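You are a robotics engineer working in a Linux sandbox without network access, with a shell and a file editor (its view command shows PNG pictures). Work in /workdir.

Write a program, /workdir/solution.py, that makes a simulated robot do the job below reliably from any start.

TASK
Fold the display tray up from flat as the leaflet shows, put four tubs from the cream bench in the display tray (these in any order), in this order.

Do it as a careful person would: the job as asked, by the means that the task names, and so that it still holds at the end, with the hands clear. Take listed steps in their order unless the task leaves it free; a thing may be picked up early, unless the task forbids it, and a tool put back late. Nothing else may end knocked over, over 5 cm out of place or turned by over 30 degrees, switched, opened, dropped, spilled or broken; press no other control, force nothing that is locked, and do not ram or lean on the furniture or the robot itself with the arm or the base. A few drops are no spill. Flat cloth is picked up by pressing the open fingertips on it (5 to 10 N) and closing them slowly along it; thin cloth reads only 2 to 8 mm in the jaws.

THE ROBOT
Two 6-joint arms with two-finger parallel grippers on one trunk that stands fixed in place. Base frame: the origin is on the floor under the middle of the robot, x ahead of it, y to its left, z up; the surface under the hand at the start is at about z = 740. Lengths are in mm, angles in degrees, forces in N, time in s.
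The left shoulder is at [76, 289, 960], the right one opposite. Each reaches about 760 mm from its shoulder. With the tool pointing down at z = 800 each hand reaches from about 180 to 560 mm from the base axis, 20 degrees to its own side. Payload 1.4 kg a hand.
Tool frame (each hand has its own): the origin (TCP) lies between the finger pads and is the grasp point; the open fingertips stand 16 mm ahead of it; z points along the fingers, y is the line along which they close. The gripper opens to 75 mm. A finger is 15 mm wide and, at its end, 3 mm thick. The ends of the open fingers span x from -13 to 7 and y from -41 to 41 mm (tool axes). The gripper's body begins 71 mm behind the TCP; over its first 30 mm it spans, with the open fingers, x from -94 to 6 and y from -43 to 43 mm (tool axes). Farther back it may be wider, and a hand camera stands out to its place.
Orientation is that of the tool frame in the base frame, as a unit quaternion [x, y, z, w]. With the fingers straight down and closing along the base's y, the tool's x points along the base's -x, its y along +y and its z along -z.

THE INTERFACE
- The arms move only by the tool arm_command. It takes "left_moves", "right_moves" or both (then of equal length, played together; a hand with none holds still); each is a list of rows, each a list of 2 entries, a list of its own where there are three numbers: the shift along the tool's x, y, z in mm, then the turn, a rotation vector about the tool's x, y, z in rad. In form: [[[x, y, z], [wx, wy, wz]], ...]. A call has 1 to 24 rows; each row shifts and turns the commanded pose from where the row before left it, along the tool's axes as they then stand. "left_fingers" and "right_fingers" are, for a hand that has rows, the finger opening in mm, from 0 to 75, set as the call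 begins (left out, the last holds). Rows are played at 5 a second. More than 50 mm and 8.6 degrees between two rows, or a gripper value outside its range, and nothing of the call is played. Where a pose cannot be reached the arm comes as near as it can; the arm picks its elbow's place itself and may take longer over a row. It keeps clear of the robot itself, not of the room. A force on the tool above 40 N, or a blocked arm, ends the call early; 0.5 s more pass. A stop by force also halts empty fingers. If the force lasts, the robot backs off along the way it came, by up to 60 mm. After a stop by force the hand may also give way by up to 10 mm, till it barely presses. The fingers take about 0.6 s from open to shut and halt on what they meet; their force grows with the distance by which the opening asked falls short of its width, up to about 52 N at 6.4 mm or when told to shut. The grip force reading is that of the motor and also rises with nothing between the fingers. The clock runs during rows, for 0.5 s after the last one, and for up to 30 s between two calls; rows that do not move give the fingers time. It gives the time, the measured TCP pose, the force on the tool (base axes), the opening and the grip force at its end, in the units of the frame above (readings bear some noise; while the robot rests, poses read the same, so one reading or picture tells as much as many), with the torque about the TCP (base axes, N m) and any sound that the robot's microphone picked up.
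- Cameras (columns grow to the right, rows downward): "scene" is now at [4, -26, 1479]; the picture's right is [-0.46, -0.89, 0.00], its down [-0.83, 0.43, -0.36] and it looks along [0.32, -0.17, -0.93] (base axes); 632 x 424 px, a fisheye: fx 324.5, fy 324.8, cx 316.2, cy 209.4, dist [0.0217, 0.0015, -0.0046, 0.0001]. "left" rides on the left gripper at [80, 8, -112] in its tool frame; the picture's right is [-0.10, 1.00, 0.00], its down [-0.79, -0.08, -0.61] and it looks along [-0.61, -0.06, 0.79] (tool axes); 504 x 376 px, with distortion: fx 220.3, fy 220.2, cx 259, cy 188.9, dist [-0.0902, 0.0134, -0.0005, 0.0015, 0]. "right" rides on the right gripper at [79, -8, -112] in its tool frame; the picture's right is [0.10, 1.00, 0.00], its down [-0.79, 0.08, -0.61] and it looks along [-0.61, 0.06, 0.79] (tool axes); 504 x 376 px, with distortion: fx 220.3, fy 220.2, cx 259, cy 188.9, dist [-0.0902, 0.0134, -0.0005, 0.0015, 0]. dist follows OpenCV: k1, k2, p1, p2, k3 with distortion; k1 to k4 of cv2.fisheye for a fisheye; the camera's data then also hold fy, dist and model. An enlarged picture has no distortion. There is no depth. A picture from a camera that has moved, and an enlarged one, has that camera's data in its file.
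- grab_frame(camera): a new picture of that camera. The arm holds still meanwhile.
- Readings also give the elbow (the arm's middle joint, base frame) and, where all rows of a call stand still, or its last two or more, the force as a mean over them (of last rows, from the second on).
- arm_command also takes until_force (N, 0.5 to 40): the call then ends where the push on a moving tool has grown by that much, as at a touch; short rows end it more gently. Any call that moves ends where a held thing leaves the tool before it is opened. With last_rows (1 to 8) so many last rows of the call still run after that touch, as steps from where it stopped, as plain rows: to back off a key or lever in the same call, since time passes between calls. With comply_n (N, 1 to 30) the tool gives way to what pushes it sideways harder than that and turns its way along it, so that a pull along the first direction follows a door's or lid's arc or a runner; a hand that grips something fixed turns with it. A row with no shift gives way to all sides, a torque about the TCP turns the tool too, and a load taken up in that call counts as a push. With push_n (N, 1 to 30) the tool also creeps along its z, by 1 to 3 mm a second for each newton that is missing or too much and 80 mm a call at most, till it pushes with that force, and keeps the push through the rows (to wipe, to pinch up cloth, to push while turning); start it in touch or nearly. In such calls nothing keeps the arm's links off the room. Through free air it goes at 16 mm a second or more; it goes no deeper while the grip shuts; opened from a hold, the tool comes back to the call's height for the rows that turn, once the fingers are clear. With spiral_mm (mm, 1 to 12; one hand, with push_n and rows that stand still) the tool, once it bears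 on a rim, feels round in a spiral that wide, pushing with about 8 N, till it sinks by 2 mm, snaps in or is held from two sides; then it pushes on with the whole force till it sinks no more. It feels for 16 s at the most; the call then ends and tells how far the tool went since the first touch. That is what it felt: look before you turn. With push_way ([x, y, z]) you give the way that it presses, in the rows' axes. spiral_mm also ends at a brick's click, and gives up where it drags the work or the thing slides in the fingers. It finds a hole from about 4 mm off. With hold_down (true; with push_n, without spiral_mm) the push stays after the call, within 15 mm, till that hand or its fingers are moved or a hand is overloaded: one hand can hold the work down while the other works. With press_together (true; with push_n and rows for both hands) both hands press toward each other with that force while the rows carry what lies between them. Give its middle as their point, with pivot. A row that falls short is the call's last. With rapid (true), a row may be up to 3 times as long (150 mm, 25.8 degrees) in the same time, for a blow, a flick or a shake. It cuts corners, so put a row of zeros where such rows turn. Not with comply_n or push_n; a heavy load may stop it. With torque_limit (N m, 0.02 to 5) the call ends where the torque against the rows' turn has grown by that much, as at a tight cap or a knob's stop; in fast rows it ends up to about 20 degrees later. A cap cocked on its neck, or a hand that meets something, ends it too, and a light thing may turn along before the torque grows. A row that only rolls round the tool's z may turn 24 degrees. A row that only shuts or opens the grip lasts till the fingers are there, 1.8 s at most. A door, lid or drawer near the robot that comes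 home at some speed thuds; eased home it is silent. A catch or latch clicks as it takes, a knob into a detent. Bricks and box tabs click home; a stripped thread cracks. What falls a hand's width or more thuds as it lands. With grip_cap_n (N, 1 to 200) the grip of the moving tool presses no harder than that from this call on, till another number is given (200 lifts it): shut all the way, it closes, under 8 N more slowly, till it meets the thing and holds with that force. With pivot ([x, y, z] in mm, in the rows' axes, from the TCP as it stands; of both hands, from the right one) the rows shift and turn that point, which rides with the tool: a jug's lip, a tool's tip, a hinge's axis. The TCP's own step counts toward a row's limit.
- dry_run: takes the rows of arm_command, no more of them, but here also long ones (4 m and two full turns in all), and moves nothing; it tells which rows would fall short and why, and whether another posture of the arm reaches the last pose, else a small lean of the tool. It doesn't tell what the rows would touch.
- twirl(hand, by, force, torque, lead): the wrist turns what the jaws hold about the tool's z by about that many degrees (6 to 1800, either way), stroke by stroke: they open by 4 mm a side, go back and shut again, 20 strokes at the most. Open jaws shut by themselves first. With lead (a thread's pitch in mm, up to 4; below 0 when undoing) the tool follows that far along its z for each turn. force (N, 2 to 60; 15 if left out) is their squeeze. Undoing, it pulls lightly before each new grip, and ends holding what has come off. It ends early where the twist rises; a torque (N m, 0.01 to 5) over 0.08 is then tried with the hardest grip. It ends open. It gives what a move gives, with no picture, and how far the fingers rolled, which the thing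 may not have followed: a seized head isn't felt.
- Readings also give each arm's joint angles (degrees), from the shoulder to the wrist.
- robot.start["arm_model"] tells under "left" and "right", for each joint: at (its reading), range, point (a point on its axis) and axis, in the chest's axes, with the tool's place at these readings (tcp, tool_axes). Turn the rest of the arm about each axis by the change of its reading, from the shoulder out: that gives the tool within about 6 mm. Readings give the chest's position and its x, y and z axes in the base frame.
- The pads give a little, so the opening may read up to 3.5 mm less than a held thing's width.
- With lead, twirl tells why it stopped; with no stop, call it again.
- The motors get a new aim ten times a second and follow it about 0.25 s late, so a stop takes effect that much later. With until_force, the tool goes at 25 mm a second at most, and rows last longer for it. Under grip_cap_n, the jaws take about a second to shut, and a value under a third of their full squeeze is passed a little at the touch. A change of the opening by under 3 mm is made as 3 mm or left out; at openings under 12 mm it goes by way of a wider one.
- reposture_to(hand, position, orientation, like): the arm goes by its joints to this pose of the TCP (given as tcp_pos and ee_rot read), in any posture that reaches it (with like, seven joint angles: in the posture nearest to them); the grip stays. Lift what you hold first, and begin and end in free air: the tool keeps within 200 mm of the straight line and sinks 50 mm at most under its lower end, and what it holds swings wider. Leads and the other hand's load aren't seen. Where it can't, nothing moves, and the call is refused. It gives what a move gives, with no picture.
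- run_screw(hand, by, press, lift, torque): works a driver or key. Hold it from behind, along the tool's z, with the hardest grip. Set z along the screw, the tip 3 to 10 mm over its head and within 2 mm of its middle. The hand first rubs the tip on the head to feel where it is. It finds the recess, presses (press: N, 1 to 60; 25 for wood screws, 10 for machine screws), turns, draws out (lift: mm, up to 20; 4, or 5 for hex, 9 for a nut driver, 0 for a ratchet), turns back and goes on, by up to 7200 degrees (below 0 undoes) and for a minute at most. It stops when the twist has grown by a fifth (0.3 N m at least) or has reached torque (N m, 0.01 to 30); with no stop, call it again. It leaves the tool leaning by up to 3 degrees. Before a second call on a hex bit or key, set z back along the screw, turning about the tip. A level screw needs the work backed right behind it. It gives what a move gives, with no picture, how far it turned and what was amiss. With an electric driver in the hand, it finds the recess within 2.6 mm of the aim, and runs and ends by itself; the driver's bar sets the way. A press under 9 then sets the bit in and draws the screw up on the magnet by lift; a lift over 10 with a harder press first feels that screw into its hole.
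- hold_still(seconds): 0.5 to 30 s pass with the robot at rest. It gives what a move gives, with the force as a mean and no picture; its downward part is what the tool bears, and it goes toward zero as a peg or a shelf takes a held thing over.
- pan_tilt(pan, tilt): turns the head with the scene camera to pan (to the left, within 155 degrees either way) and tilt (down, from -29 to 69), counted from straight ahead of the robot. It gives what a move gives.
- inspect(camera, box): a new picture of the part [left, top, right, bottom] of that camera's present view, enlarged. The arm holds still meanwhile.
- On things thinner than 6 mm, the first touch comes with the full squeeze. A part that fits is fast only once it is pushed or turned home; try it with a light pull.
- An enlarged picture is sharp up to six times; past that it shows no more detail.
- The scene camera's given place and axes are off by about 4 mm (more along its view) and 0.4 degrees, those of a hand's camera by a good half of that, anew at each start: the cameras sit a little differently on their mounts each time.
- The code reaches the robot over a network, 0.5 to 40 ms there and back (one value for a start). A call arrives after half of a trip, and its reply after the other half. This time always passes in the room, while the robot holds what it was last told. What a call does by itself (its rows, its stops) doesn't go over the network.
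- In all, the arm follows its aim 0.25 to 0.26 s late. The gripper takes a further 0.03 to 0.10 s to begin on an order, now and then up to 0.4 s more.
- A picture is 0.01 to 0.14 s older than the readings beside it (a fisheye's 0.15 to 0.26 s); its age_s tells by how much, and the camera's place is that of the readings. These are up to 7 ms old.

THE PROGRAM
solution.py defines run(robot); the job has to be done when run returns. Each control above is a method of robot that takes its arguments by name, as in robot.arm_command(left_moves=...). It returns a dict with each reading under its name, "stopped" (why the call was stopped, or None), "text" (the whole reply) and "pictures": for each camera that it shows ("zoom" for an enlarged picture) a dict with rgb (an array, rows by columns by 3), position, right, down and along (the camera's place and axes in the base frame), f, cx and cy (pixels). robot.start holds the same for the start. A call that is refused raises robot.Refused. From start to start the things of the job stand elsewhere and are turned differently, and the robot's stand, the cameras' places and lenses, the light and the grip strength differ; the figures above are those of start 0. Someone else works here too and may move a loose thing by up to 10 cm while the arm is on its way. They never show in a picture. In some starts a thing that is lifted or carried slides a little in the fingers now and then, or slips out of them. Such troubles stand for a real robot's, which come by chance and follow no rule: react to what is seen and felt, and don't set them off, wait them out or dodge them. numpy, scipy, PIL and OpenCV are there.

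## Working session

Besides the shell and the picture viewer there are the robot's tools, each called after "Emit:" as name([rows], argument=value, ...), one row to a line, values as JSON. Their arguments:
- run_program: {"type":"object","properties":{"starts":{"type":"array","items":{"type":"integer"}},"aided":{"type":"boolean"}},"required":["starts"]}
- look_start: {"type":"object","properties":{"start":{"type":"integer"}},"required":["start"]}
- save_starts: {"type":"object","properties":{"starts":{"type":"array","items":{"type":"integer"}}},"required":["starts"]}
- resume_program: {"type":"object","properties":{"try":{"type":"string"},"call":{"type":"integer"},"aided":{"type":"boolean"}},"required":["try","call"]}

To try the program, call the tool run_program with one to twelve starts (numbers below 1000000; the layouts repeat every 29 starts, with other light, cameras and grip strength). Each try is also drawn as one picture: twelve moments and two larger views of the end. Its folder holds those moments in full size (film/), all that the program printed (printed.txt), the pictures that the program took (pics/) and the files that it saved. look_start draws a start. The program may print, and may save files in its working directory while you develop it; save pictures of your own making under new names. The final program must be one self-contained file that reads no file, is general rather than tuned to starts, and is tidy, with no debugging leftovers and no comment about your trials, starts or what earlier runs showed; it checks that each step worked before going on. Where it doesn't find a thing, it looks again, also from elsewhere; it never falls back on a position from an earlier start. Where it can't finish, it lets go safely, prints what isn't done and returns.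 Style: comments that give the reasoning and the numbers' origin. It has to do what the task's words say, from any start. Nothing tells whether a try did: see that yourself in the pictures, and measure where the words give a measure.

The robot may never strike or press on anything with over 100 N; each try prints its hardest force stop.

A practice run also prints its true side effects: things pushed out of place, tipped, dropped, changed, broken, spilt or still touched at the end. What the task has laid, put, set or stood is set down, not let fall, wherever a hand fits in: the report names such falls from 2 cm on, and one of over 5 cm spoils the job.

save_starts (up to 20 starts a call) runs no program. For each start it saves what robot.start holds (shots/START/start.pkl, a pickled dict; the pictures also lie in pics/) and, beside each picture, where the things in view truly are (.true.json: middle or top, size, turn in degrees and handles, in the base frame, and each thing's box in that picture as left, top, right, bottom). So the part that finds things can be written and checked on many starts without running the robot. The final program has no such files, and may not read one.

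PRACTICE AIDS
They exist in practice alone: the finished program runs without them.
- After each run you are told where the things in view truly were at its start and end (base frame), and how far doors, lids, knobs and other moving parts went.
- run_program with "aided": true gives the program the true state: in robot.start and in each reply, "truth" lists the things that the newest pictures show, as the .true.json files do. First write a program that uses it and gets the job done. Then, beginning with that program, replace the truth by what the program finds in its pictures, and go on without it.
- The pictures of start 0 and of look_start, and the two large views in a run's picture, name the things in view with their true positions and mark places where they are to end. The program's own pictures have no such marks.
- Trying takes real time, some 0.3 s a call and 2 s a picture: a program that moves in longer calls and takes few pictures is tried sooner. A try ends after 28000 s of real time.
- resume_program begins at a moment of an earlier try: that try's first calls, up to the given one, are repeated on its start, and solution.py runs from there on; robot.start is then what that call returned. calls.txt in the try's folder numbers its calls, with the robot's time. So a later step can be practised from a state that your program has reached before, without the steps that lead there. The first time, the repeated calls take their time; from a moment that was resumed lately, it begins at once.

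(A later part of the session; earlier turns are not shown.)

```bash
cd /workdir; sed -n 330,771p fin/a_base.py
```

```text
            boldest = 1 + np.bincount(groups[view.teal])[1:].argmax()
            fill_hull(leaflet, np.argwhere(groups == boldest)[:, ::-1])
        self.leaflet = np.minimum(self.depth(1 - leaflet), 1000) - 30
        bench |= hull & (self.leaflet < 30)
        self.edge = self.depth(bench) - self.depth(1 - bench)

    def depth(self, mask):
        return cv2.distanceTransform(mask, cv2.DIST_L2, 5) * self.view.CELL

    def to_edge(self, xy):
        return sample(self.edge, self.view.cells(xy), -100)

    def to_leaflet(self, xy):
        return sample(self.leaflet, self.view.cells(xy), -100)


# ---------------------------------------------------------------- the tubs

TUB_RADIUS, TUB_HEIGHT = 24.5, 80.0


def tub_rings(pic, orange, places):
    """A function that gives the orange share of a ring round an upright tub at each place.

    The ring's angles count from the tub's far side, as seen from the camera."""
    away = places - pic["position"][:2]
    azimuth = np.arctan2(away[:, 1], away[:, 0])[:, None]

    def ring(radius, height, angles):
        a = azimuth + np.radians(angles)
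        points = on_bench(places[:, None] + radius * np.stack([np.cos(a), np.sin(a)], -1), height)
        # What lies outside the picture speaks neither for nor against a tub.
        return np.where(in_view(pic, points), sample(orange, project(pic, points), 0.3), 0.3).mean(1)

    return ring


def tub_fit(pic, orange, places, margin):
    """Near 1 where orange ends at the lid's far rim and at the near side of the foot."""
    ring = tub_rings(pic, orange, places)
    far, near = np.arange(-90, 91, 15), np.arange(120, 241, 15)
    lid = ring(TUB_RADIUS - margin, TUB_HEIGHT, far) - ring(TUB_RADIUS + margin, TUB_HEIGHT, far)
    foot = ring(TUB_RADIUS - margin, 14, near) - ring(TUB_RADIUS + margin, 0, near)
    inside = np.minimum(ring(TUB_RADIUS / 2, TUB_HEIGHT, np.arange(0, 360, 45)),
                        ring(TUB_RADIUS - margin, TUB_HEIGHT, near))
    return 0.55 * lid + 0.25 * foot + 0.2 * inside


def find_tubs(pic, centre, half):
    """Places of the upright tubs within a square."""
    orange = orangeness(pic["rgb"])
    places = grid(centre, half, 4)
    places = places[sample(orange, project(pic, on_bench(places, TUB_HEIGHT))) > 0.2]
    fit = tub_fit(pic, orange, places, 4.5) if len(places) else np.zeros(1)
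    tubs = []
    while fit.max() > 0.55:
        rough = places[fit.argmax()]
        near = grid(rough, 5, 0.5)
        fine = tub_fit(pic, orange, near, 2.5)
        tubs.append(np.average(near, axis=0, weights=np.maximum(fine - fine.max() + 0.03, 0)))
        fit[norm(places - rough) < 42] = 0
    return tubs


def find_lids(pic, centre):
    """Places of the upright tubs in the tray, whose walls hide their feet.

    A lid is a disc that is reddish all over, and the label has a teal band 15 mm below it."""
    places, top = grid(centre, 80, 2), TUB_HEIGHT + CARD
    ring = tub_rings(pic, (redness(pic["rgb"]) > 0.06).astype("f4"), places)
    fit = np.min([ring(radius, top, np.arange(0, 360, 15)) for radius in (7, 14, 21)], axis=0)
    fit -= 0.5 * ring(TUB_RADIUS, top - 15, np.arange(130, 231, 10))
    lids = []
    while fit.max() > 0.8:
        near = norm(places - places[fit.argmax()]) < 42
        lids.append(places[near & (fit > fit.max() - 0.05)].mean(0))
        fit[near] = 0
    return lids


# ---------------------------------------------------------------- the blank

# The tray's frame has X along the long walls, Y across them, and its origin under the base's
# middle. Sizes are those of the blank's outline and creases as the cameras show them.
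CARD = 3.0
WALL_CREASE, EAR_CREASE, END_CREASE = 81.5, 85.0, 88.3
WALL = 48.0    # height of every wall
FLAP = 100.7   # outer wall, top strip and inner wall together
Panel = namedtuple("Panel", "parent pivot axis outline")


def lay_out_panels():
    def box(x0, x1, y0, y1):
        return [(x0, -y0), (x1, -y1), (x1, y1), (x0, y0)]

    panels = {"base": Panel(None, None, None, box(-END_CREASE, END_CREASE, *[WALL_CREASE] * 2))}
    wall = [(-85.3, WALL_CREASE), (85.3, WALL_CREASE), (85.3, 129.5), (-85.3, 129.5)]
    ear = [(85, 84), (158, 84), (162.2, 88), (162.2, 112), (137, 124.2), (85, 127.6)]
    for sy in (-1, 1):
        panels["wall", sy] = Panel("base", (0, WALL_CREASE * sy, CARD / 2), (sy, 0, 0),
                                   np.multiply(wall, (1, sy)))
        for sx in (-1, 1):
            panels["ear", sy, sx] = Panel(("wall", sy), (EAR_CREASE * sx, 0, CARD / 2), (0, -sx, 0),
                                          np.multiply(ear, (sx, sy)))
    for sx in (-1, 1):
        parent = "base"
        for name, *size in (("outer", END_CREASE, 136.3, 82.8, 82.8),
                            ("top", 136.3, 143.1, 78.6, 78.6), ("inner", 143.1, 189, 78.6, 76.1)):
            panels[name, sx] = Panel(parent, (size[0] * sx, 0, CARD / 2), (0, -sx, 0),
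                                     np.multiply(box(*size), (sx, 1)))
            parent = (name, sx)
    return panels


def outline_samples(outline):
    """Points every 5 mm round a panel, and the outline's direction there; the tabs are left out."""
    corners = np.c_[outline, np.zeros(len(outline))]
    points, tangents = [], []
    for a, b in zip(corners, np.roll(corners, -1, 0)):
        count = int(norm(b - a) / 5)
        for i in range(count):
            p = a + (b - a) * (i + 0.5) / count
            if not (abs(p[0]) > 188 and 24 < abs(p[1]) < 62):
                points.append(p)
                tangents.append(unit(b - a))
    return np.array(points), np.array(tangents)


PANELS = lay_out_panels()
HINGES = list(PANELS)[1:]
SAMPLES = {name: outline_samples(panel.outline) for name, panel in PANELS.items()}


def panel_frames(state):
    """Pose of each panel for a tray state: x, y, yaw and the hinge angles, in radians."""
    frames = {"base": (rot(UP * state[2]), on_bench(state[:2]))}
    for name, angle in zip(HINGES, state[3:]):
        panel = PANELS[name]
        R, t = frames[panel.parent]
        M = rot(np.multiply(panel.axis, angle))
        frames[name] = (R @ M, R @ (panel.pivot - M @ panel.pivot) + t)
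    return frames


def panel_edges(state):
    """For each panel, its outline on the lower face and on the upper face, and the direction."""
    edges = []
    for name, (R, t) in panel_frames(state).items():
        points, tangents = SAMPLES[name]
        lower = points @ R.T + t
        edges.append(np.array([lower, lower + CARD * R[:, 2], tangents @ R.T]))
    return edges


def panel_bodies(state):
    return [np.vstack(edge[:2]) for edge in panel_edges(state)]


def normals(pic, points, tangents):
    """Unit normals of the outline in the picture, and the pixels per mm along it."""
    d = project(pic, points + tangents) - project(pic, points)
    scale = norm(d) + 1e-9
    return np.c_[d[:, 1], -d[:, 0]] / scale[:, None], scale


def silhouette(pic, state):
    """The outline samples on the tray's silhouette: face, index, pixel and outward normal."""
    mask = np.zeros(pic["rgb"].shape[:2], "u1")
    for body in panel_bodies(state):
        body = body[in_view(pic, body)]
        if len(body) > 2:
            fill_hull(mask, project(pic, body))
    lower, upper, tangents = np.concatenate(panel_edges(state), axis=1)
    a, b = project(pic, lower), project(pic, upper)
    across, scale = normals(pic, lower, tangents)
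    usable = in_view(pic, lower) & (scale > 0.25 * pic["f"] / norm(lower - pic["position"]))
    parts = []
    for normal in (across, -across):
        face = (((b - a) * normal).sum(1) > 0).astype(int)
        pixels = np.where(face[:, None], b, a)
        free = [sample(mask, pixels + k * normal, 1, order=0) == 0 for k in (2, 5)]
        keep = np.flatnonzero(usable & free[0] & free[1])
        parts.append((face[keep], keep, pixels[keep], normal[keep]))
    return [np.concatenate(pair) for pair in zip(*parts)]


def find_edges(red, teal, pixels, normal, reach, beyond):
    """Along each normal, the steepest rise in red that has teal before it and none beyond.

    The print and the cut edges also rise in red, but the teal goes on behind them."""
    steps = np.arange(-reach, reach + 0.01, 0.5)

    def along(image, offsets):
        line = np.add.outer(steps, offsets)
        return sample(image, pixels[:, None, None] + line[..., None] * normal[:, None, None], np.nan)

    r, t = along(red, [-4, -1, 1, 4]), along(teal, [-4, *np.linspace(4, max(beyond, 4), 5)])
    rise = np.nan_to_num(r[..., 2] - r[..., 1])
    valid = (t[..., 0] > 0.07) & ~(t[..., 1:] > 0.04).any(-1) & (r[..., 3] > r[..., 0] + 25)
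    score = np.where(valid, rise, 0) * (1 - 0.5 * np.abs(steps) / reach)
    i, j = np.arange(len(pixels)), score.argmax(1).clip(1, len(steps) - 2)
    a, b, c = rise[i, j - 1], rise[i, j], rise[i, j + 1]
    peak = steps[j] + 0.5 * np.clip(0.5 * (a - c) / np.minimum(a - 2 * b + c, -1e-6), -1, 1)
    return pixels + normal * peak[:, None], score[i, j] > 10


def cut_edge_fit(pic, teal, state, name):
    """How well the tan top edge of a wall or an ear shows where this state puts it (0 to 1)."""
    points, tangents = SAMPLES[name]
    top = np.abs(points[:, 1]) > 113
    top &= np.abs(points[:, 0]) > 100 if name[0] == "ear" else np.abs(points[:, 0]) < 80
    R, t = panel_frames(state)[name]
    points = (points[top] + UP * CARD / 2) @ R.T + t
    step = normals(pic, points, tangents[top] @ R.T)[0]
    step *= (pic["f"] / norm(points - pic["position"]))[:, None]
    pixels = project(pic, points)
    on, beside = ([sample(teal, pixels + mm * step, 0.05) for mm in offsets]
                  for offsets in ((-1, 0, 1), (-4.5, 4.5)))
    return np.mean((np.min(on, 0) < 0.06) & (np.max(beside, 0) > 0.09))


def find_fingertips(pic, expected):
    """Pixels of the two dark fingertips, which point up the picture, or None."""
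    grey = cv2.GaussianBlur(pic["rgb"][..., 1].astype("f4"), (0, 0), 0.8)
    mm = pic["f"] / 150  # the tips are 150 mm from the camera
    tips = []
    for u, v in expected:
        x0, y0 = max(int(u - 9 * mm), 0), max(int(v - 9 * mm), 0)
        patch = grey[y0:int(v + 14 * mm), x0:int(u + 9 * mm)]
        ground = np.percentile(patch[:int(3 * mm)], 20)
        finger = np.percentile(patch[-int(4 * mm):], 15)
        if ground < finger + 35:
            return None
        # The slits in the card are as dark as a finger, but only 1 mm wide.
        dark = cv2.morphologyEx((patch < (ground + finger) / 2).astype("u1"), cv2.MORPH_OPEN, disc(int(mm)))
        count, labels, stats, _ = cv2.connectedComponentsWithStats(dark)
        if count < 2:
            return None
        rows, columns = np.nonzero(labels == 1 + stats[1:, cv2.CC_STAT_AREA].argmax())
        if rows.min() < 2:
            return None
        tips.append([x0 + columns[rows < rows.min() + 1.5 * mm].mean(), y0 + rows.min() - 0.5])
    return np.array(tips)


class Belief:
    """One Kalman filter over the errors of the arms and cameras and the state of the tray.

    The hands truly lie several degrees off their readings, which is over 10 mm at the
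    fingertips, and a 3 mm edge has to be met. So each arm has, in this order: six joint
    offsets, six joint sags per N m, its base's error and its camera's error."""

    ARM = {"left": np.arange(0, 24), "right": np.arange(24, 48)}
    SCENE, TRAY = np.arange(48, 54), np.arange(54, 69)
    PLAY = np.arange(69, 75)  # what the model leaves out: new for each picture
    SIZE = 75

    def __init__(self, arms):
        self.arms = arms
        rad = np.radians
        arm = np.r_[rad([1, 2, 2, 2.5, 1, 2.5]), rad([0.01, 0.15, 0.15, 0.5, 0.5, 0.3]),
                    2, 2, 2, rad([0.4] * 3), 1.5, 1.5, 3, rad([0.25] * 3)]
        spread = np.r_[arm, arm, 3, 3, 5, rad([0.4] * 3), 50, 50, 0.3, [1e-4] * 12, [1] * 6]
        self.x, self.P = np.zeros(self.SIZE), np.diag(spread ** 2)
        self.rise = dict.fromkeys(HANDS, 0.0)  # of the fingertips over where the pictures put them

    @property
    def tray(self):
        return self.x[self.TRAY]

    @property
    def centre(self):
        return self.tray[:2]

    @property
    def yaw(self):
        return np.degrees(self.tray[2])

    def hinge(self, *name):
        return np.degrees(self.tray[3 + HINGES.index(name)])

    def reset(self, index, value, spread):
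        self.P[index, :] = self.P[:, index] = 0
        self.P[index, index] = np.square(spread)
        self.x[index] = value

    def set_pose(self, centre, yaw, spread):
        """Forgets the tray's pose; a spread in mm stands for 0.4 degrees per mm as well."""
        self.reset(self.TRAY[:3], [*centre, np.radians(yaw)], [spread, spread, spread * 0.007])

    def set_hinge(self, name, degrees, spread=3):
        self.reset(self.TRAY[3 + HINGES.index(name)], np.radians(degrees), np.radians(spread))

    def hand_map(self, hand, p, R):
        """The matrix that turns the state into the hand's error (shift, turn) at this reading."""
        arm, A = self.arms[hand], np.zeros((6, self.SIZE))
        q = arm.solve(p, R)
        if q is not None:
            J = arm.jacobian(q)
            A[:, self.ARM[hand][:18]] = np.c_[J, J * arm.gravity(q), carried_to(p - arm.points[0])]
        return A

    def true_pose(self, hand, p, R):
        error = self.hand_map(hand, p, R) @ self.x
        return p + error[:3] + UP * self.rise[hand], rot(error[3:]) @ R

    def reading_for(self, hand, p, R):
        """What the hand has to read in order to be truly at this pose."""
        reading = (p, R)
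        for _ in range(2):
            error = self.hand_map(hand, *reading) @ self.x
            reading = (p - error[:3] - UP * self.rise[hand], rot(-error[3:]) @ R)
        return reading

    def feel_height(self, hand, believed, known):
        """The pictures leave the fingertips' height 2 mm in doubt, and a touch only 1 mm."""
        self.rise[hand] += 0.7 * np.clip(known - believed, -5, 5)

    def camera_map(self, pic, hand=None, reading=None):
        """The matrix that turns the state into the error of the scene camera or a hand's."""
        if hand is None:
            return np.eye(self.SIZE)[self.SCENE]
        self.reset(self.PLAY, 0, np.r_[[0.6] * 3, np.radians([0.25] * 3)])
        A = self.hand_map(hand, *reading)
        A[:, self.PLAY] = np.eye(6)
        A = carried_to(pic["position"] - reading[0]) @ A
        A[:, self.ARM[hand][18:]] = np.kron(np.eye(2), reading[1] @ MOUNT[hand])
        return A

    def corrected(self, pic, hand=None, reading=None):
        return displaced(pic, self.camera_map(pic, hand, reading) @ self.x)

    def see_fingertips(self, pic, hand, reading, opening):
        """Ties the hand's camera to its own fingertips (at x = 6 in the tool's frame)."""
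        p, R = reading
        tips = np.array([p + R @ [6, g * (opening / 2 + 1.2), TIP] for g in (1, -1)])
        index, axes = self.ARM[hand][18:], np.kron(np.eye(2), R @ MOUNT[hand])

        def pixels(error):
            return project(displaced(pic, axes @ error), tips).ravel()

        expected = pixels(self.x[index])
        seen = find_fingertips(pic, expected.reshape(2, 2))
        if seen is None:
            return False
        J = np.zeros((4, self.SIZE))
        J[:, index] = np.array([pixels(self.x[index] + d) - expected
                                for d in np.eye(6) * 1e-4]).T / 1e-4
        firmness = np.linalg.inv(J @ self.P @ J.T + np.eye(4) * (0.12 * pic["f"] / 150) ** 2)
        miss = seen.ravel() - expected
        if miss @ firmness @ miss > 25:  # five standard deviations: that is not a fingertip
            return False
        gain = self.P @ J.T @ firmness
        self.x = self.x + gain @ miss
        self.P = self.P - gain @ J @ self.P
        return True

    def see_tray(self, pic, hand=None, reading=None, least=0.35):
        """Fits the silhouette, coarse to fine. A fit is refused if less than the least share of
        the outline was found, or if it lies more than nine standard deviations off."""
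        M = np.vstack([self.camera_map(pic, hand, reading), np.eye(self.SIZE)[self.TRAY]])
        prior, C = M @ self.x, M @ self.P @ M.T
        firmness, z = np.linalg.inv(C), prior
        red = cv2.GaussianBlur(pic["rgb"][..., 0].astype("f4"), (0, 0), 0.6)
        teal = tealness(pic["rgb"])
        mm = pic["f"] / (220 if hand else 900)  # pixels per mm at the usual distance
        for reach in (24, 24, 12, 6, 3, 3) if hand else (16, 12, 6, 3, 3):
            face, index, pixels, normal = silhouette(displaced(pic, z[:6]), z[6:])
            if len(index) < 20:
                return False
            edge, found = find_edges(red, teal, pixels, normal, max(reach * mm, 3), min(reach, 12) * mm)

            def misfit(z):
                points = np.concatenate(panel_edges(z[6:]), axis=1)[face, index]
                return ((project(displaced(pic, z[:6]), points) - edge) * normal).sum(1)[found]

            r = misfit(z)
            J = np.zeros((len(r), len(z)))
            for j in np.flatnonzero(np.diag(C) > 4e-8):
                J[:, j] = (misfit(z + np.eye(len(z))[j] * 1e-4) - r) / 1e-4
            scale, dz = max(reach / 6, 0.6) * mm, np.zeros(len(z))
            for _ in range(5):
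                # Cauchy weights shed what the hands hide; three neighbours count as one sample.
                weight = 1 / (3 * (scale ** 2 + (r + J @ dz) ** 2))
                H = (J.T * weight) @ J
                dz = -np.linalg.solve(H + firmness, (J.T * weight) @ r + firmness @ (z - prior))
            z, r = z + dz, r + J @ dz
        self.quality = (np.abs(r) < 1.5 * mm).sum() / len(index), (z - prior) @ firmness @ (z - prior)
        if self.quality[0] < least or self.quality[1] > 80:
            return False
        gain = self.P @ M.T @ firmness
        self.x = self.x + gain @ (z - prior)
        P = self.P - gain @ (C - np.linalg.inv(H + firmness)) @ gain.T
        self.P = (P + P.T) / 2
        return True

    def search_tray(self, view):
        """Slides the tray's shape over the whole top view at every yaw, and takes the best."""
        evidence = np.where(view.teal, 1, -1).astype("f4")
        pad = 60  # cells: half the blank's diagonal and the walls' parallax
        evidence = cv2.copyMakeBorder(evidence, *[pad] * 4, cv2.BORDER_CONSTANT, value=-1)
        best = (0, None, None)
        middle = view.places.mean((0, 1))
        column, row = np.round(view.cells(middle)).astype(int)
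        for yaw in self.yaw + np.arange(-90, 90, 4):
            mask = view.cover(panel_bodies(np.r_[middle, np.radians(yaw), self.tray[3:]]))
            shape = np.pad(mask, pad)[row:row + 2 * pad + 1, column:column + 2 * pad + 1]
            fit = cv2.matchTemplate(evidence, shape.astype("f4"), cv2.TM_CCORR) / shape.sum()
            if fit.max() > best[0]:
                best = (fit.max(), view.places[np.unravel_index(fit.argmax(), fit.shape)], yaw)
        if best[1] is not None:
            self.set_pose(best[1], best[2], 12)
        return best[1] is not None

    def classify_end(self, view, end):
        """Tells by the teal that it shows whether an end is shut, half rolled or lying open."""
        names = [(part, end) for part in ("outer", "top", "inner")]
        shapes = [(90, 90, 90), (48, 50, 60), (48, 50, 15), *((angle, 3, 3) for angle in range(0, 61, 10))]
        evidence, scores = np.where(view.teal, 1, -1), []
        for shape in shapes:
            state = self.tray
            state[[3 + HINGES.index(name) for name in names]] = np.radians(shape)
            scores.append((evidence * view.cover(panel_bodies(state))).sum())
        # A half rolled end covers 350 cells more than a shut one, but may be seen edge-on with
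        # only half of them teal. So a shut end must leave three quarters of them bare.
        scores[0] -= 175
        best = int(np.argmax(scores))
        for name, angle in zip(names, shapes[best]):
            self.set_hinge(name, angle, spread=6 if best else 1)

    def measure_hinge(self, pic, name, angles):
        """Takes for a wall or an ear the angle at which its top edge shows best."""
        teal, state, fits = tealness(pic["rgb"]), self.tray, []
        for angle in angles:
            state[3 + HINGES.index(name)] = np.radians(angle)
            fits.append(cut_edge_fit(pic, teal, state, name))
        fits = np.array(fits)
        if fits.max() < 0.5:
            return False
        best = (np.abs(angles - angles[fits.argmax()]) < 10) & (fits > fits.max() - 0.15)
        self.set_hinge(name, angles[best].mean(), 2)
        return True
```

```bash
cd /workdir; cat fin/b_motion.py
```

```text
# ---------------------------------------------------------------- moving the hands

# A true pose of the TCP, and the force that the tool is to exert at one of its points.
Aim = namedtuple("Aim", "p R force at", defaults=(None, (0, 0, TIP)))


class Hands:
    """Moves the hands through true poses, leading the soft joints by their load and friction."""

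    STIFFNESS = np.array([250, 300, 220, 22, 15, 10.0])      # N m per rad of each joint's give
    FRICTION = np.radians([0.08, 0.28, 0.2, 0.6, 0.6, 0.7])  # how far each trails its aim
    ROW_MM, ROW_DEGREES = 38, 5.5  # the limits of a row, less room for that lead

    def __init__(self, robot, arms, belief):
        self.robot, self.arms, self.belief = robot, arms, belief
        self.reply = robot.start
        self.clicks = 0
        self.meant, self.sent, self.lead = {}, {}, {}
        for hand in HANDS:
            self.count_from(hand, self.reading(hand))

    def count_from(self, hand, pose):
        """Rows are relative, so the commanded pose has to be tracked here."""
        self.meant[hand] = self.sent[hand] = pose
        self.lead[hand] = np.zeros(6)

    def reading(self, hand):
        return (np.array(self.reply[hand + "_tcp_pos"], float),
                Rotation.from_quat(self.reply[hand + "_ee_rot"]).as_matrix())

    def pose(self, hand):
        return self.belief.true_pose(hand, *self.reading(hand))

    def opening(self, hand):
        return self.reply[hand + "_gripper_width"]

    def command_for(self, hand, aim):
        """The joints are springs: to push, the command lies beyond the pose by their give."""
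        arm = self.arms[hand]
        p, R = self.belief.reading_for(hand, aim.p, aim.R)
        q = arm.solve(p, R)
        if aim.force is None or q is None:
            return p, R
        torque = arm.jacobian(q).T @ np.r_[aim.force, np.cross(R @ aim.at, aim.force)] / 1000
        return arm.pose(q + torque / self.STIFFNESS)

    def reaches(self, hand, aims, spare=2):
        return all(self.arms[hand].slack(*self.command_for(hand, aim)) > spare for aim in aims)

    def nimble(self, hand, aim):
        """With its elbow bent by less than 44 degrees, the arm trails its aim by up to 20 mm."""
        q = self.arms[hand].solve(*self.command_for(hand, aim))
        return q is not None and q[2] > np.radians(44)

    def row(self, hand, pose):
        arm = self.arms[hand]
        before, after = arm.solve(*self.meant[hand]), arm.solve(*pose)
        self.meant[hand] = pose
        if before is not None and after is not None:
            self.lead[hand] = np.clip(self.lead[hand] + 2 * (after - before),
                                      -self.FRICTION, self.FRICTION)
            pose = arm.pose(after + self.lead[hand])
        (p, R), self.sent[hand] = self.sent[hand], pose
        return [(R.T @ (pose[0] - p)).tolist(), rotvec(R.T @ pose[1]).tolist()]

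    def play(self, paths, fingers=None, **options):
        """Plays one commanded pose a row; a hand whose path has ended waits for the other."""
        options.update({hand + "_fingers": opening for hand, opening in (fingers or {}).items()})
        length = max(map(len, paths.values()))
        for first in range(0, length, 24):
            before = dict(self.meant), dict(self.sent), dict(self.lead)
            rows = {hand + "_moves": [self.row(hand, path[min(i, len(path) - 1)])
                                      for i in range(first, min(first + 24, length))]
                    for hand, path in paths.items()}
            try:
                self.reply = self.robot.arm_command(**rows, **options)
            except self.robot.Refused as refusal:
                self.meant, self.sent, self.lead = before
                raise Interrupted(f"refused: {refusal}") from None
            self.clicks += self.reply["text"].count("click")
            if self.reply["stopped"] or "out of reach" in self.reply["text"]:
                for hand in paths:
                    self.count_from(hand, self.reading(hand))
                reason = self.reply["stopped"] or "a pose is out of reach"
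                raise (Slipped if "left the tool" in reason else Interrupted)(reason)

    def move(self, aims, step=30, **options):
        """Straight lines through each hand's aims, at most step mm a row."""
        paths = {}
        for hand, stops in aims.items():
            paths[hand] = path = []
            p, R = self.meant[hand]
            for aim in [stops] if isinstance(stops, Aim) else stops:
                p1, R1 = self.command_for(hand, aim)
                count = 1 + int(max(norm(p1 - p) / step, degrees_between(R, R1) / self.ROW_DEGREES))
                path += [(p + (p1 - p) * u, R @ rot(rotvec(R.T @ R1) * u))
                         for u in np.arange(1, count + 1) / count]
                p, R = p1, R1
        self.play(paths, **options)

    def swing(self, aims, **options):
        """Through free air in joint space, where no limit can lie between two reachable poses."""
        paths = {}
        for hand, aim in aims.items():
            arm = self.arms[hand]
            if not self.reaches(hand, [aim], 0):
                raise Interrupted(f"the {hand} hand cannot get to {aim.p.round()}")
            q0, q1 = arm.solve(*self.meant[hand]), arm.solve(*self.command_for(hand, aim))
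            if q0 is None:
                q0 = np.radians(self.reply[hand + "_joint angles"])[Arm.JOINTS]
            tenths = [arm.pose(q) for q in np.linspace(q0, q1, 11)]
            pace = max(max(norm(a[0] - b[0]) / self.ROW_MM, degrees_between(a[1], b[1]) / self.ROW_DEGREES)
                       for a, b in zip(tenths, tenths[1:]))
            paths[hand] = [arm.pose(q) for q in np.linspace(q0, q1, int(10 * pace) + 2)[1:]]
        self.play(paths, **options)

    def grip(self, hand, opening, force=200, rows=1):
        self.play({hand: [self.meant[hand]] * rows}, {hand: opening}, grip_cap_n=force)

    def shut(self, hand):
        """Makes one blunt tip of the two fingers."""
        self.grip(hand, 0)
        if self.opening(hand) > 1:
            raise Interrupted("something is caught between the fingers")

    def settle(self, hand):
        """Sends the hand, in free air, to where it is: the commanded pose is then known exactly."""
        p, R = self.reading(hand)
        try:
            self.reply = self.robot.reposture_to(
                hand=hand, position=p.tolist(), orientation=Rotation.from_matrix(R).as_quat().tolist(),
                like=list(self.reply[hand + "_joint angles"]))
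        except self.robot.Refused:
            pass
        self.count_from(hand, (p, R))


def toward(degrees):
    """Unit vector in a side's frame, turned up from outward about the side's crease."""
    return np.array([np.cos(np.radians(degrees)), 0, np.sin(np.radians(degrees))])


class Side:
    """One side of the tray: U points outward through it, V along it, and Z up from the bench."""

    def __init__(self, belief, outward, sign, stretch=0):
        self.belief, self.outward, self.sign, self.stretch = belief, np.array(outward), sign, stretch
        self.along = np.cross(self.outward, [0, 0, 1]) * sign

    @classmethod
    def facing(cls, belief, hand):
        """The side that faces this hand, with V pointing away from the robot."""
        outward = max([(1, 0, 0), (-1, 0, 0), (0, 1, 0), (0, -1, 0)],
                      key=lambda axis: (rot_z(belief.yaw) @ axis)[1] * SIDE[hand])
        # Upright, a hand serves a tray up to 500 mm from its turret. Each degree of lean
        # toward the robot adds 3 mm to that, as the wrist is 180 mm from the fingertips.
        distance = max(norm(belief.centre - arm.turret) for arm in belief.arms.values())
        return cls(belief, outward, SIDE[hand], max(distance - 500, 0) / 3)

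    @property
    def axes(self):
        return rot_z(self.belief.yaw) @ np.c_[self.outward, self.along, UP]

    def point(self, *place):
        return on_bench(self.belief.centre) + self.axes @ place

    def aim(self, place, lean, back=0, force=None, offset=0):
        """Fingertips at this place, closing along U, with the hand's camera on the -V side.

        The hand leans outward by lean and toward -V by back. The offset moves the working
        point outward from between the fingertips, onto one finger."""
        A = self.axes @ rot_y(lean) @ rot_x(back + self.stretch)
        y, z = A[:, 0] * self.sign, -A[:, 2]
        R, at = np.c_[np.cross(y, z), y, z], np.array([0, offset * self.sign, TIP])
        return Aim(self.point(*place) - R @ at, R, None if force is None else self.axes @ force, at)

    def place_of(self, pose, offset=0):
        p, R = pose
        return self.axes.T @ (p + R @ [0, offset * self.sign, TIP] - self.point(0, 0, 0))
```

```bash
cd /workdir; sed -n 1,420p fin/c_job.py
```

```text
# ---------------------------------------------------------------- looking

class Lookout:
    """Finds the tray and the tubs, and keeps the belief in step with the pictures."""

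    # Head pan and tilt, and where the left hand waits (the right one mirrors it). The first
    # view shows the whole bench past the arms; the others uncover what those hid.
    VIEWS = [((0, 60), (230, 430, 980)), ((25, 55), (90, 540, 1010)), ((-25, 55), (330, 150, 1000))]
    SLOT = 36.0  # a tub this far off both axes has 23 mm to the next and 18 mm to the walls

    def __init__(self, robot, hands, belief):
        self.robot, self.hands, self.belief = robot, hands, belief
        self.gaze = self.scene = self.bench = None
        self.tubs, self.filled, self.free = [], [], []

    def picture(self, camera):
        return self.robot.grab_frame(camera=camera)["pictures"][camera]

    def enlarged(self, camera, pic, point, half):
        """The square, half mm each way, round a point in that camera's present picture."""
        height, width = pic["rgb"].shape[:2]
        size = np.clip(half * pic["f"] / norm(point - pic["position"]), 20, height / 2 - 1)
        middle = np.clip(project(pic, point), size, [width - size, height - size])
        box = [int(v) for v in (*(middle - size), *(middle + size))]
        return self.robot.inspect(camera=camera, box=box)["pictures"]["zoom"]

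    def close_up(self, point, half):
        return self.enlarged("scene", self.scene, point, half)

    def from_hand(self, hand):
        """Pictures lag the readings, so the hand first stands still for a row."""
        self.hands.play({hand: [self.hands.meant[hand]]})
        return self.picture(hand)

    def tray_from(self, hand):
        return self.belief.see_tray(self.from_hand(hand), hand, self.hands.reading(hand))

    def confirm_tray(self, hand):
        """Refines the tray's pose from close by, and notices if it has been moved."""
        self.belief.set_pose(self.belief.centre, self.belief.yaw, 3)
        if not self.tray_from(hand) and not self.belief.see_tray(self.tray_close_up()):
            raise Interrupted("the tray is not where it was")

    def tray_astray(self, pic):
        """An arm may hide card, but it cannot make any show outside the tray's outline."""
        view = TopView(self.belief.corrected(pic))
        known = cv2.dilate(view.cover(panel_bodies(self.belief.tray)), disc(1))
        known |= cv2.dilate((orangeness(view.rgb) > 0.5).astype("u1"), disc(3))  # the tubs' labels
        near = (norm(view.places - self.belief.centre) < 220) & (self.bench.leaflet > 0)
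        self.astray = (view.teal & near & (known == 0)).sum()
        return self.astray > 20  # cells: a strip 4 mm wide along half a wall

    def tray_close_up(self):
        return self.close_up(on_bench(self.belief.centre), 235)

    def tubs_from(self, hand, around):
        pic = self.from_hand(hand)
        return find_tubs(self.belief.corrected(pic, hand, self.hands.reading(hand)), around, 130)

    def angle_of(self, name, hand, lowest, highest):
        """The angle of a wall or an ear, by the head's camera or else the hand's; None if unseen."""
        angles = np.arange(lowest, highest, 1.0)
        middle = panel_bodies(self.belief.tray)[list(PANELS).index(name)].mean(0)
        seen = self.belief.measure_hinge(self.belief.corrected(self.close_up(middle, 110)), name, angles)
        if not seen:
            pic = self.belief.corrected(self.from_hand(hand), hand, self.hands.reading(hand))
            seen = self.belief.measure_hinge(pic, name, angles)
        return self.belief.hinge(*name) if seen else None

    def park(self, place=VIEWS[0][1]):
        self.hands.swing({hand: Aim(np.multiply(place, [1.0, SIDE[hand], 1]), DOWN) for hand in HANDS})

    def survey(self, ends_begun, complete):
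        """Looks for the tray and all four tubs, from one view after another till they are seen."""
        self.tubs, self.filled, tray_seen = [], [], False
        for gaze, place in self.VIEWS:
            self.park(place)
            if gaze != self.gaze:
                self.gaze = gaze
                self.robot.pan_tilt(pan=gaze[0], tilt=gaze[1])
                self.robot.hold_still(seconds=0.5)
            self.scene = self.picture("scene")
            if not tray_seen:
                tray_seen = self.locate_tray(ends_begun, complete)
                if tray_seen and complete:
                    self.look_into_tray()
            if tray_seen:
                self.locate_tubs(complete)
                if len(self.tubs) + len(self.filled) >= 4:
                    return
        if not tray_seen:
            raise Unfinished("the tray is nowhere to be seen")

    def locate_tray(self, ends_begun, complete):
        belief = self.belief
        view = TopView(belief.corrected(self.scene))
        for search in (False, True) if self.bench else (True,):
            if search and not belief.search_tray(view):
                return False
            belief.set_pose(belief.centre, belief.yaw, 12 if search else 6)
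            for end in ends_begun:
                belief.classify_end(view, end)
            if belief.see_tray(self.tray_close_up(), least=0.3 if complete else 0.5):
                self.bench = self.bench or BenchMap(view, view.cover(panel_bodies(belief.tray)))
                if search or not (complete and self.tray_astray(self.scene)):
                    return True
        return False

    def locate_tubs(self, complete):
        for tub in find_tubs(self.belief.corrected(self.scene), (450, 0), 600):
            new = all(norm(tub - other) > TUB_RADIUS for other in self.tubs)
            if new and not (complete and self.in_tray(tub)) and self.bench.to_edge(tub[None])[0] > -20:
                self.tubs.append(tub)

    def look_into_tray(self):
        """A tub 15 mm off its slot is in the next one's way, and so counts as still to be placed."""
        centre, turn = self.belief.centre, rot_z(self.belief.yaw)[:2, :2]
        slots = centre + grid((0, 0), self.SLOT, 2 * self.SLOT) @ turn.T
        lids = find_lids(self.belief.corrected(self.close_up(on_bench(centre, 60), 130)), centre)
        lids = [lid for lid in lids if self.in_tray(lid)]
        for lid in lids:
            (self.filled if len(lids) == 4 or norm(slots - lid).min() < 15 else self.tubs).append(lid)
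        self.free = [slot for slot in slots if all(norm(slot - lid) > 15 for lid in self.filled)]

    def in_tray(self, place):
        return np.abs((place - self.belief.centre) @ rot_z(self.belief.yaw)[:2, :2]).max() < WALL_CREASE

    def calibrate(self):
        """Each hand looks at the flat blank from four poses that spread its joints widely."""
        hands, belief = self.hands, self.belief
        looks = [((-70, 60, 160), 0, 0, 0), ((-30, 90, 125), -70, -20, 0),
                 ((-100, 60, 115), -50, 0, -25), ((0, 30, 125), 45, -20, -10)]
        for hand in HANDS:
            sign, good, tips_seen = SIDE[hand], 0, False
            for shift, yaw, sideways, forward in looks:
                p = on_bench(belief.centre) + np.multiply(shift, [1, sign, 1])
                R = rot_x(sideways * sign) @ rot_y(forward) @ rot_z(yaw * sign) @ DOWN
                easy = np.array([360, 200 * sign, p[2]])  # the middle of the hand's reach
                aims = (Aim(p + (easy - p) * u, R) for u in np.linspace(0, 1, 21))
                aim = next((aim for aim in aims if hands.reaches(hand, [aim], 4)), None)
                if aim is None:
                    continue
                hands.swing({hand: aim}, fingers={hand: 75})
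                pic, reading = self.from_hand(hand), hands.reading(hand)
                if not tips_seen:
                    tips = self.enlarged(hand, pic, reading[0] + reading[1] @ [6, 0, TIP], 54)
                    tips_seen = belief.see_fingertips(tips, hand, reading, hands.opening(hand))
                good += belief.see_tray(pic, hand, reading)
            if good < 3:
                raise Interrupted(f"the {hand} hand did not see the blank where it was")
            hands.swing({hand: Aim(np.array([340, 260 * sign, BENCH + 200]), DOWN)})


# ---------------------------------------------------------------- moving the tubs

class Porter:
    """Carries a tub from one place to another, upright and just clear of what is in between."""

    GRIP = 66.0    # the fingertips are then 30 mm down the tub and still above the tray's walls
    HOVER = 135.0  # the open fingertips clear the lids by 39 mm

    def __init__(self, hands, lookout, belief):
        self.hands, self.lookout, self.belief = hands, lookout, belief

    def grasp_at(self, hand, place, lean, others):
        """The cost and orientation of the best grasp here that has this lean, or None."""
        out = place - self.hands.arms[hand].turret
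        options = []
        for turn in range(-60, 61, 10):
            R = rot_z(heading(out) + turn) @ rot_y(-lean) @ DOWN
            # Corners of the open fingers at the height of the lids.
            corners = [place + (R @ [x, y, 0])[:2] for x in (6, -25) for y in (-42, 42)]
            gap = min([norm(corners - other).min() - TUB_RADIUS for other in others] + [25])
            options.append((0.1 * abs(turn) + 3 * (25 - gap), R))
        for cost, R in sorted(options, key=lambda option: option[0]):
            # 10 mm either way allow for what the close look may still correct.
            aims = [Aim(on_bench(place + unit(out) * shift, height), R) for shift, height
                    in ((10, self.HOVER), (10, self.GRIP), (-10, self.GRIP))]
            if self.hands.reaches(hand, aims):
                return cost, R
        return None

    def route(self, tub, goal, R, R1, others, offset):
        """Aims along the straight way, with the tub's foot 15 mm over what lies beneath it."""
        shares = np.linspace(0, 1, int(norm(goal - tub) / 25) + 2)
        places = tub + np.outer(shares, goal - tub)
        heights = np.full(len(places), 15.0)
        tray = np.vstack(panel_bodies(self.belief.tray))
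        walls = tray[tray[:, 2] > BENCH + 8, :2]
        if len(walls):
            heights[norm(places[:, None] - walls).min(1) < 45] = WALL + CARD + 15
            heights[norm(places - self.belief.centre) < WALL_CREASE] = WALL + CARD + 15
        for other in others:
            # Over the tray only the tub passes the lids; on the bench the fingers do as well.
            heights[norm(places - other) < np.where(heights > WALL, 62, 84)] = TUB_HEIGHT + CARD + 15
        heights = maximum_filter1d(heights, 3)
        turns = [rot_z(heading((R1 @ R.T)[:, 0]) * u) for u in shares]
        return [Aim(on_bench(place, height) + turn @ offset, turn @ R)
                for place, height, turn in zip(places, heights, turns)]

    def plan(self, hand, tub, goal, others):
        """The most upright grasp that reaches all the way. Past 40 degrees the camera meets tubs."""
        plans = []
        for lean in range(0, 41, 5):
            start = self.grasp_at(hand, tub, lean, others)
            end = start and self.grasp_at(hand, goal, lean, others)
            if end and self.hands.reaches(hand, self.route(tub, goal, start[1], end[1], others,
                                                           UP * self.GRIP)[::2]):
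                plans.append((lean + start[0] + end[0], start[1], end[1]))
                if start[0] + end[0] < 10:
                    break
        return min(plans, key=lambda plan: plan[0])[1:] if plans else None

    def carry(self, wishes, floor):
        """Of the tubs and their goals, in the order wished, serves the first that a hand can."""
        for tub, goal in wishes:
            others = [other for other in self.lookout.tubs + self.lookout.filled if other is not tub]
            if any(norm(goal - other) < 2 * TUB_RADIUS + 6 for other in others):
                continue
            for hand in sorted(HANDS, key=lambda hand: norm(tub - self.hands.arms[hand].turret)):
                if self.plan(hand, tub, goal, others):
                    return self.transfer(hand, tub, goal, others, floor)
        raise Interrupted("no hand can carry a tub there")

    def transfer(self, hand, tub, goal, others, floor):
        tub, R, R1 = self.approach(hand, tub, goal, others)
        offset = self.pick(hand, tub, R)
        route = self.route(tub, goal, R, R1, others, offset)
        try:
            self.hands.move({hand: route}, step=30)
            if self.lookout.in_tray(goal) and self.lookout.tray_astray(self.lookout.picture("scene")):
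                raise Interrupted("the tray has been moved")
            self.put_down(hand, on_bench(goal, floor) + R1 @ R.T @ offset, R1)
        except Interrupted:
            if self.holds_tub(hand):
                self.take_back(hand, on_bench(tub) + offset, R)
            raise

    def approach(self, hand, tub, goal, others):
        """Hovers over the tub and looks, and follows it if it has been moved meanwhile."""
        for _ in range(4):
            plan = self.plan(hand, tub, goal, others)
            if plan is None:
                break
            self.hands.swing({hand: Aim(on_bench(tub, self.HOVER), plan[0])}, fingers={hand: 75})
            seen = [place for place in self.lookout.tubs_from(hand, tub)
                    if all(norm(place - other) > TUB_RADIUS for other in others)]
            if not seen:
                break
            expected, tub = tub, min(seen, key=lambda place: norm(place - tub))
            if norm(tub - expected) < 10:
                return (tub, *plan)
        raise Interrupted("the tub is not where it was")

    def holds_tub(self, hand):
        return abs(self.hands.opening(hand) - (2 * TUB_RADIUS - 2)) < 6  # the pads give by 2 mm

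    def pick(self, hand, tub, R):
        """Returns where the TCP is from the middle of the tub's foot."""
        hands = self.hands
        hands.move({hand: [Aim(on_bench(tub, height), R) for height in (110, self.GRIP)]}, step=15)
        hands.grip(hand, 0, force=20, rows=3)
        if not self.holds_tub(hand):
            raise Interrupted("the fingers missed the tub")
        offset = hands.pose(hand)[0] - on_bench(tub)
        return offset - R[:, 1] * (offset @ R[:, 1])  # the fingers have centred it between them

    def put_down(self, hand, p, R):
        """Lets go only with the tub pressed lightly on what it is to stand on."""
        hands = self.hands
        hands.move({hand: Aim(p + UP * 12, R)}, step=15)
        hands.move({hand: Aim(p, R, -4 * UP, (0, 0, 0))}, step=6)
        if not self.holds_tub(hand):
            raise Interrupted("the tub has slipped out")
        hands.grip(hand, 60, rows=2)
        hands.move({hand: Aim(on_bench(p[:2], self.HOVER), R)}, step=20)

    def take_back(self, hand, p, R):
        """Returns a tub, over everything else, to the place that it came from."""
        here, turned = self.hands.pose(hand)
        high = self.GRIP + TUB_HEIGHT + 15
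        self.hands.move({hand: Aim(on_bench(here[:2], high), turned)}, step=20)
        self.hands.swing({hand: Aim(on_bench(p[:2], high), R)})
        self.put_down(hand, p, R)


# ---------------------------------------------------------------- working the card

class Folder:
    """Slides, turns and folds the tray. Places are (U, V, Z) in the frame of a Side."""

    def __init__(self, hands, lookout, belief):
        self.hands, self.lookout, self.belief = hands, lookout, belief
        self.folded = set()
        self.clicks = Counter()
        self.ends_begun = set()

    def clicked(self, end):
        """Both tabs of this end were heard to go home."""
        return self.clicks[end] >= 2

    def drag(self, site, turn):
        """Slides the flat blank with both hands pressing on it; it pivots under a single one."""
        hands, centre, press = self.hands, self.belief.centre, 10
        if abs(turn) > 2:
            # The fingertips roll and bend by 19 mm before the blank follows, and then it does
            # by four fifths. It also drifts toward the robot as it turns.
            lever = np.interp(abs(wrap(self.belief.yaw + turn / 2, 180)), (15, 50), (110, 170))
            turn = np.clip(1.25 * turn + np.degrees(19 / lever) * np.sign(turn), -48, 48)
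        shift = site + [0.25 * abs(turn), 0] - centre

        def spot(hand, arm, share):
            return on_bench(centre + shift * share) + rot_z(turn * share) @ arm * SIDE[hand]

        def aim(hand, arm, share, height, force=None):
            # A hand that leans forward reaches farther: a degree for each 5 mm past 420.
            far = max(norm(spot(hand, arm, u)[:2] - hands.arms[hand].turret) for u in (0, 1))
            R = rot_x(-5 * SIDE[hand]) @ rot_y(-max(0, far - 420) / 5) @ DOWN
            return Aim(spot(hand, arm, share) + UP * height - R[:, 2] * TIP, R, force)

        def usable(arm):
            spots = np.array([spot(hand, arm, u)[:2] for hand in HANDS for u in (0, 1)])
            return self.lookout.bench.to_edge(spots).min() > 20 and all(
                hands.reaches(hand, [aim(hand, arm, u, height) for u in (0, 1) for height in (0, 90)])
                for hand in HANDS)

        # Spots 20 mm inside the outline; the pair that lies most nearly left and right is best.
        rim = [(168, 0), (168, 30), (166, 60), (140, 102), (110, 106), (65, 110), (30, 110), (0, 110)]
        arms = [rot_z(self.belief.yaw) @ [x * sx, y * sy, 0] for x, y in rim
                for sx in (-1, 1) for sy in (-1, 1)]
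        arms.sort(key=lambda arm: abs(wrap(heading(arm) + turn / 2 - 90, 360)))
        arm = next(filter(usable, arms[:10]), None)
        if arm is None:
            raise Interrupted("the hands cannot both press on the blank")
        hands.swing({hand: aim(hand, arm, 0, 90) for hand in HANDS}, fingers=dict.fromkeys(HANDS, 0))
        hands.move({hand: aim(hand, arm, 0, 12) for hand in HANDS})
        hands.move({hand: aim(hand, arm, 0, 4, -press * UP) for hand in HANDS}, step=6)

        def tip(hand):
            p, R = hands.pose(hand)
            return p + R[:, 2] * TIP

        def force(hand, share):
            # The card slides on the bench with a friction coefficient of about 0.55.
            return press * (0.55 * unit(spot(hand, arm, share + 0.01) - spot(hand, arm, share)) - UP)

        for hand in HANDS:
            self.belief.feel_height(hand, tip(hand)[2] - BENCH, CARD)
        level = {hand: tip(hand)[2] - BENCH for hand in HANDS}
        shares = np.linspace(0, 1, int(max(abs(turn) / 4, norm(shift) / 10, 3)) + 1)
        hands.move({hand: [aim(hand, arm, u, level[hand], force(hand, u)) for u in shares]
                    for hand in HANDS}, step=38)
        self.belief.set_pose(site, self.belief.yaw + 0.7 * turn, 12)
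        # Easing off where the hands have got to, not where they were sent, leaves the blank put.
        hands.move({hand: [Aim(hands.pose(hand)[0] + UP * rise, aim(hand, arm, 1, 0).R) for rise in (0, 10)]
                    for hand in HANDS}, step=12)
        hands.move({hand: aim(hand, arm, 1, 90) for hand in HANDS})

    def swivel(self, site, turn):
        """Takes an upright long wall between the fingers and slides the tray to a new pose."""
        hands, belief = self.hands, self.belief

        def path(p, R, turn, count):
            centre = on_bench(belief.centre)
            return [Aim(centre + (on_bench(site) - centre) * u + rot_z(turn * u) @ (p - centre),
                        rot_z(turn * u) @ R) for u in np.linspace(0, 1, count)]

        def grasp(side, lean, back, along):
            return side.aim((WALL_CREASE + 5, along, 25), lean, back)

        def drawn_back(aim, distance):
            return Aim(aim.p - aim.R[:, 2] * distance, aim.R)

        def feasible(choice):
            hand, side, turn, *tilt = choice
            aims = path(*grasp(side, *tilt)[:2], turn, 16)
            return hands.reaches(hand, aims + [drawn_back(aims[0], 90), drawn_back(aims[-1], 55)], 4)

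        # A quarter turn may go either way. Tilting the hand along the wall adds to its reach.
        turns = [turn, turn - 180 * np.sign(turn)] if abs(turn) > 60 else [turn]
        tilts = [(10, 20, -40), (8, 25, -45), (5, 30, -48), (2, 35, -50), (0, 42, -50)]
        choices = [(hand, Side(belief, (0, sy, 0), SIDE[hand] * flip), way, *tilt)
                   for flip in (1, -1) for tilt in tilts for hand in HANDS for way in turns
                   for sy in (-1, 1) if ("wall", sy) in self.folded]
        choice = next(filter(feasible, choices), None)
        if choice is None:
            raise Interrupted("no hand can turn the tray from there")
        hand, side, turn, *tilt = choice
        hands.swing({hand: drawn_back(grasp(side, *tilt), 90)}, fingers={hand: 44})
        self.lookout.confirm_tray(hand)
        hands.move({hand: [drawn_back(grasp(side, *tilt), 30), grasp(side, *tilt)]}, step=15)
        hands.grip(hand, 0, force=20)
        if not 1 < hands.opening(hand) < 6:
            raise Interrupted("the fingers missed the wall")
        p, R = hands.pose(hand)
        aims = path(p + UP * 1.5, R, turn, int(max(abs(turn) / 4.5, norm(site - belief.centre) / 10)) + 3)
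        try:
            hands.move({hand: aims})
        finally:
            p1, R1 = hands.pose(hand)
            belief.set_pose((p1 + R1 @ R.T @ (on_bench(belief.centre) - p))[:2],
                            belief.yaw + heading((R1 @ R.T)[:, 0]), 6)
        hands.grip(hand, 44)
        hands.move({hand: drawn_back(Aim(aims[-1].p, R1), 55)}, step=15)

    # The other hand pins the base with its shut fingertips, leaning 25 degrees away so that
    # the wrists stay apart.

    @staticmethod
    def pinning(side, press=21, outward=0):
        return side.aim((-10, 0, CARD + 1), -25, force=(outward, 0, -press))

    def pin(self, hand, side):
        hands, holder = self.hands, OTHER[hand]
        hands.swing({holder: side.aim((-10, 0, 95), -25)}, fingers={holder: 0})
        self.lookout.confirm_tray(holder)
        hands.move({holder: side.aim((-10, 0, 12), -25)})
        hands.move({holder: [self.pinning(side, 2), self.pinning(side)]}, step=6)
```

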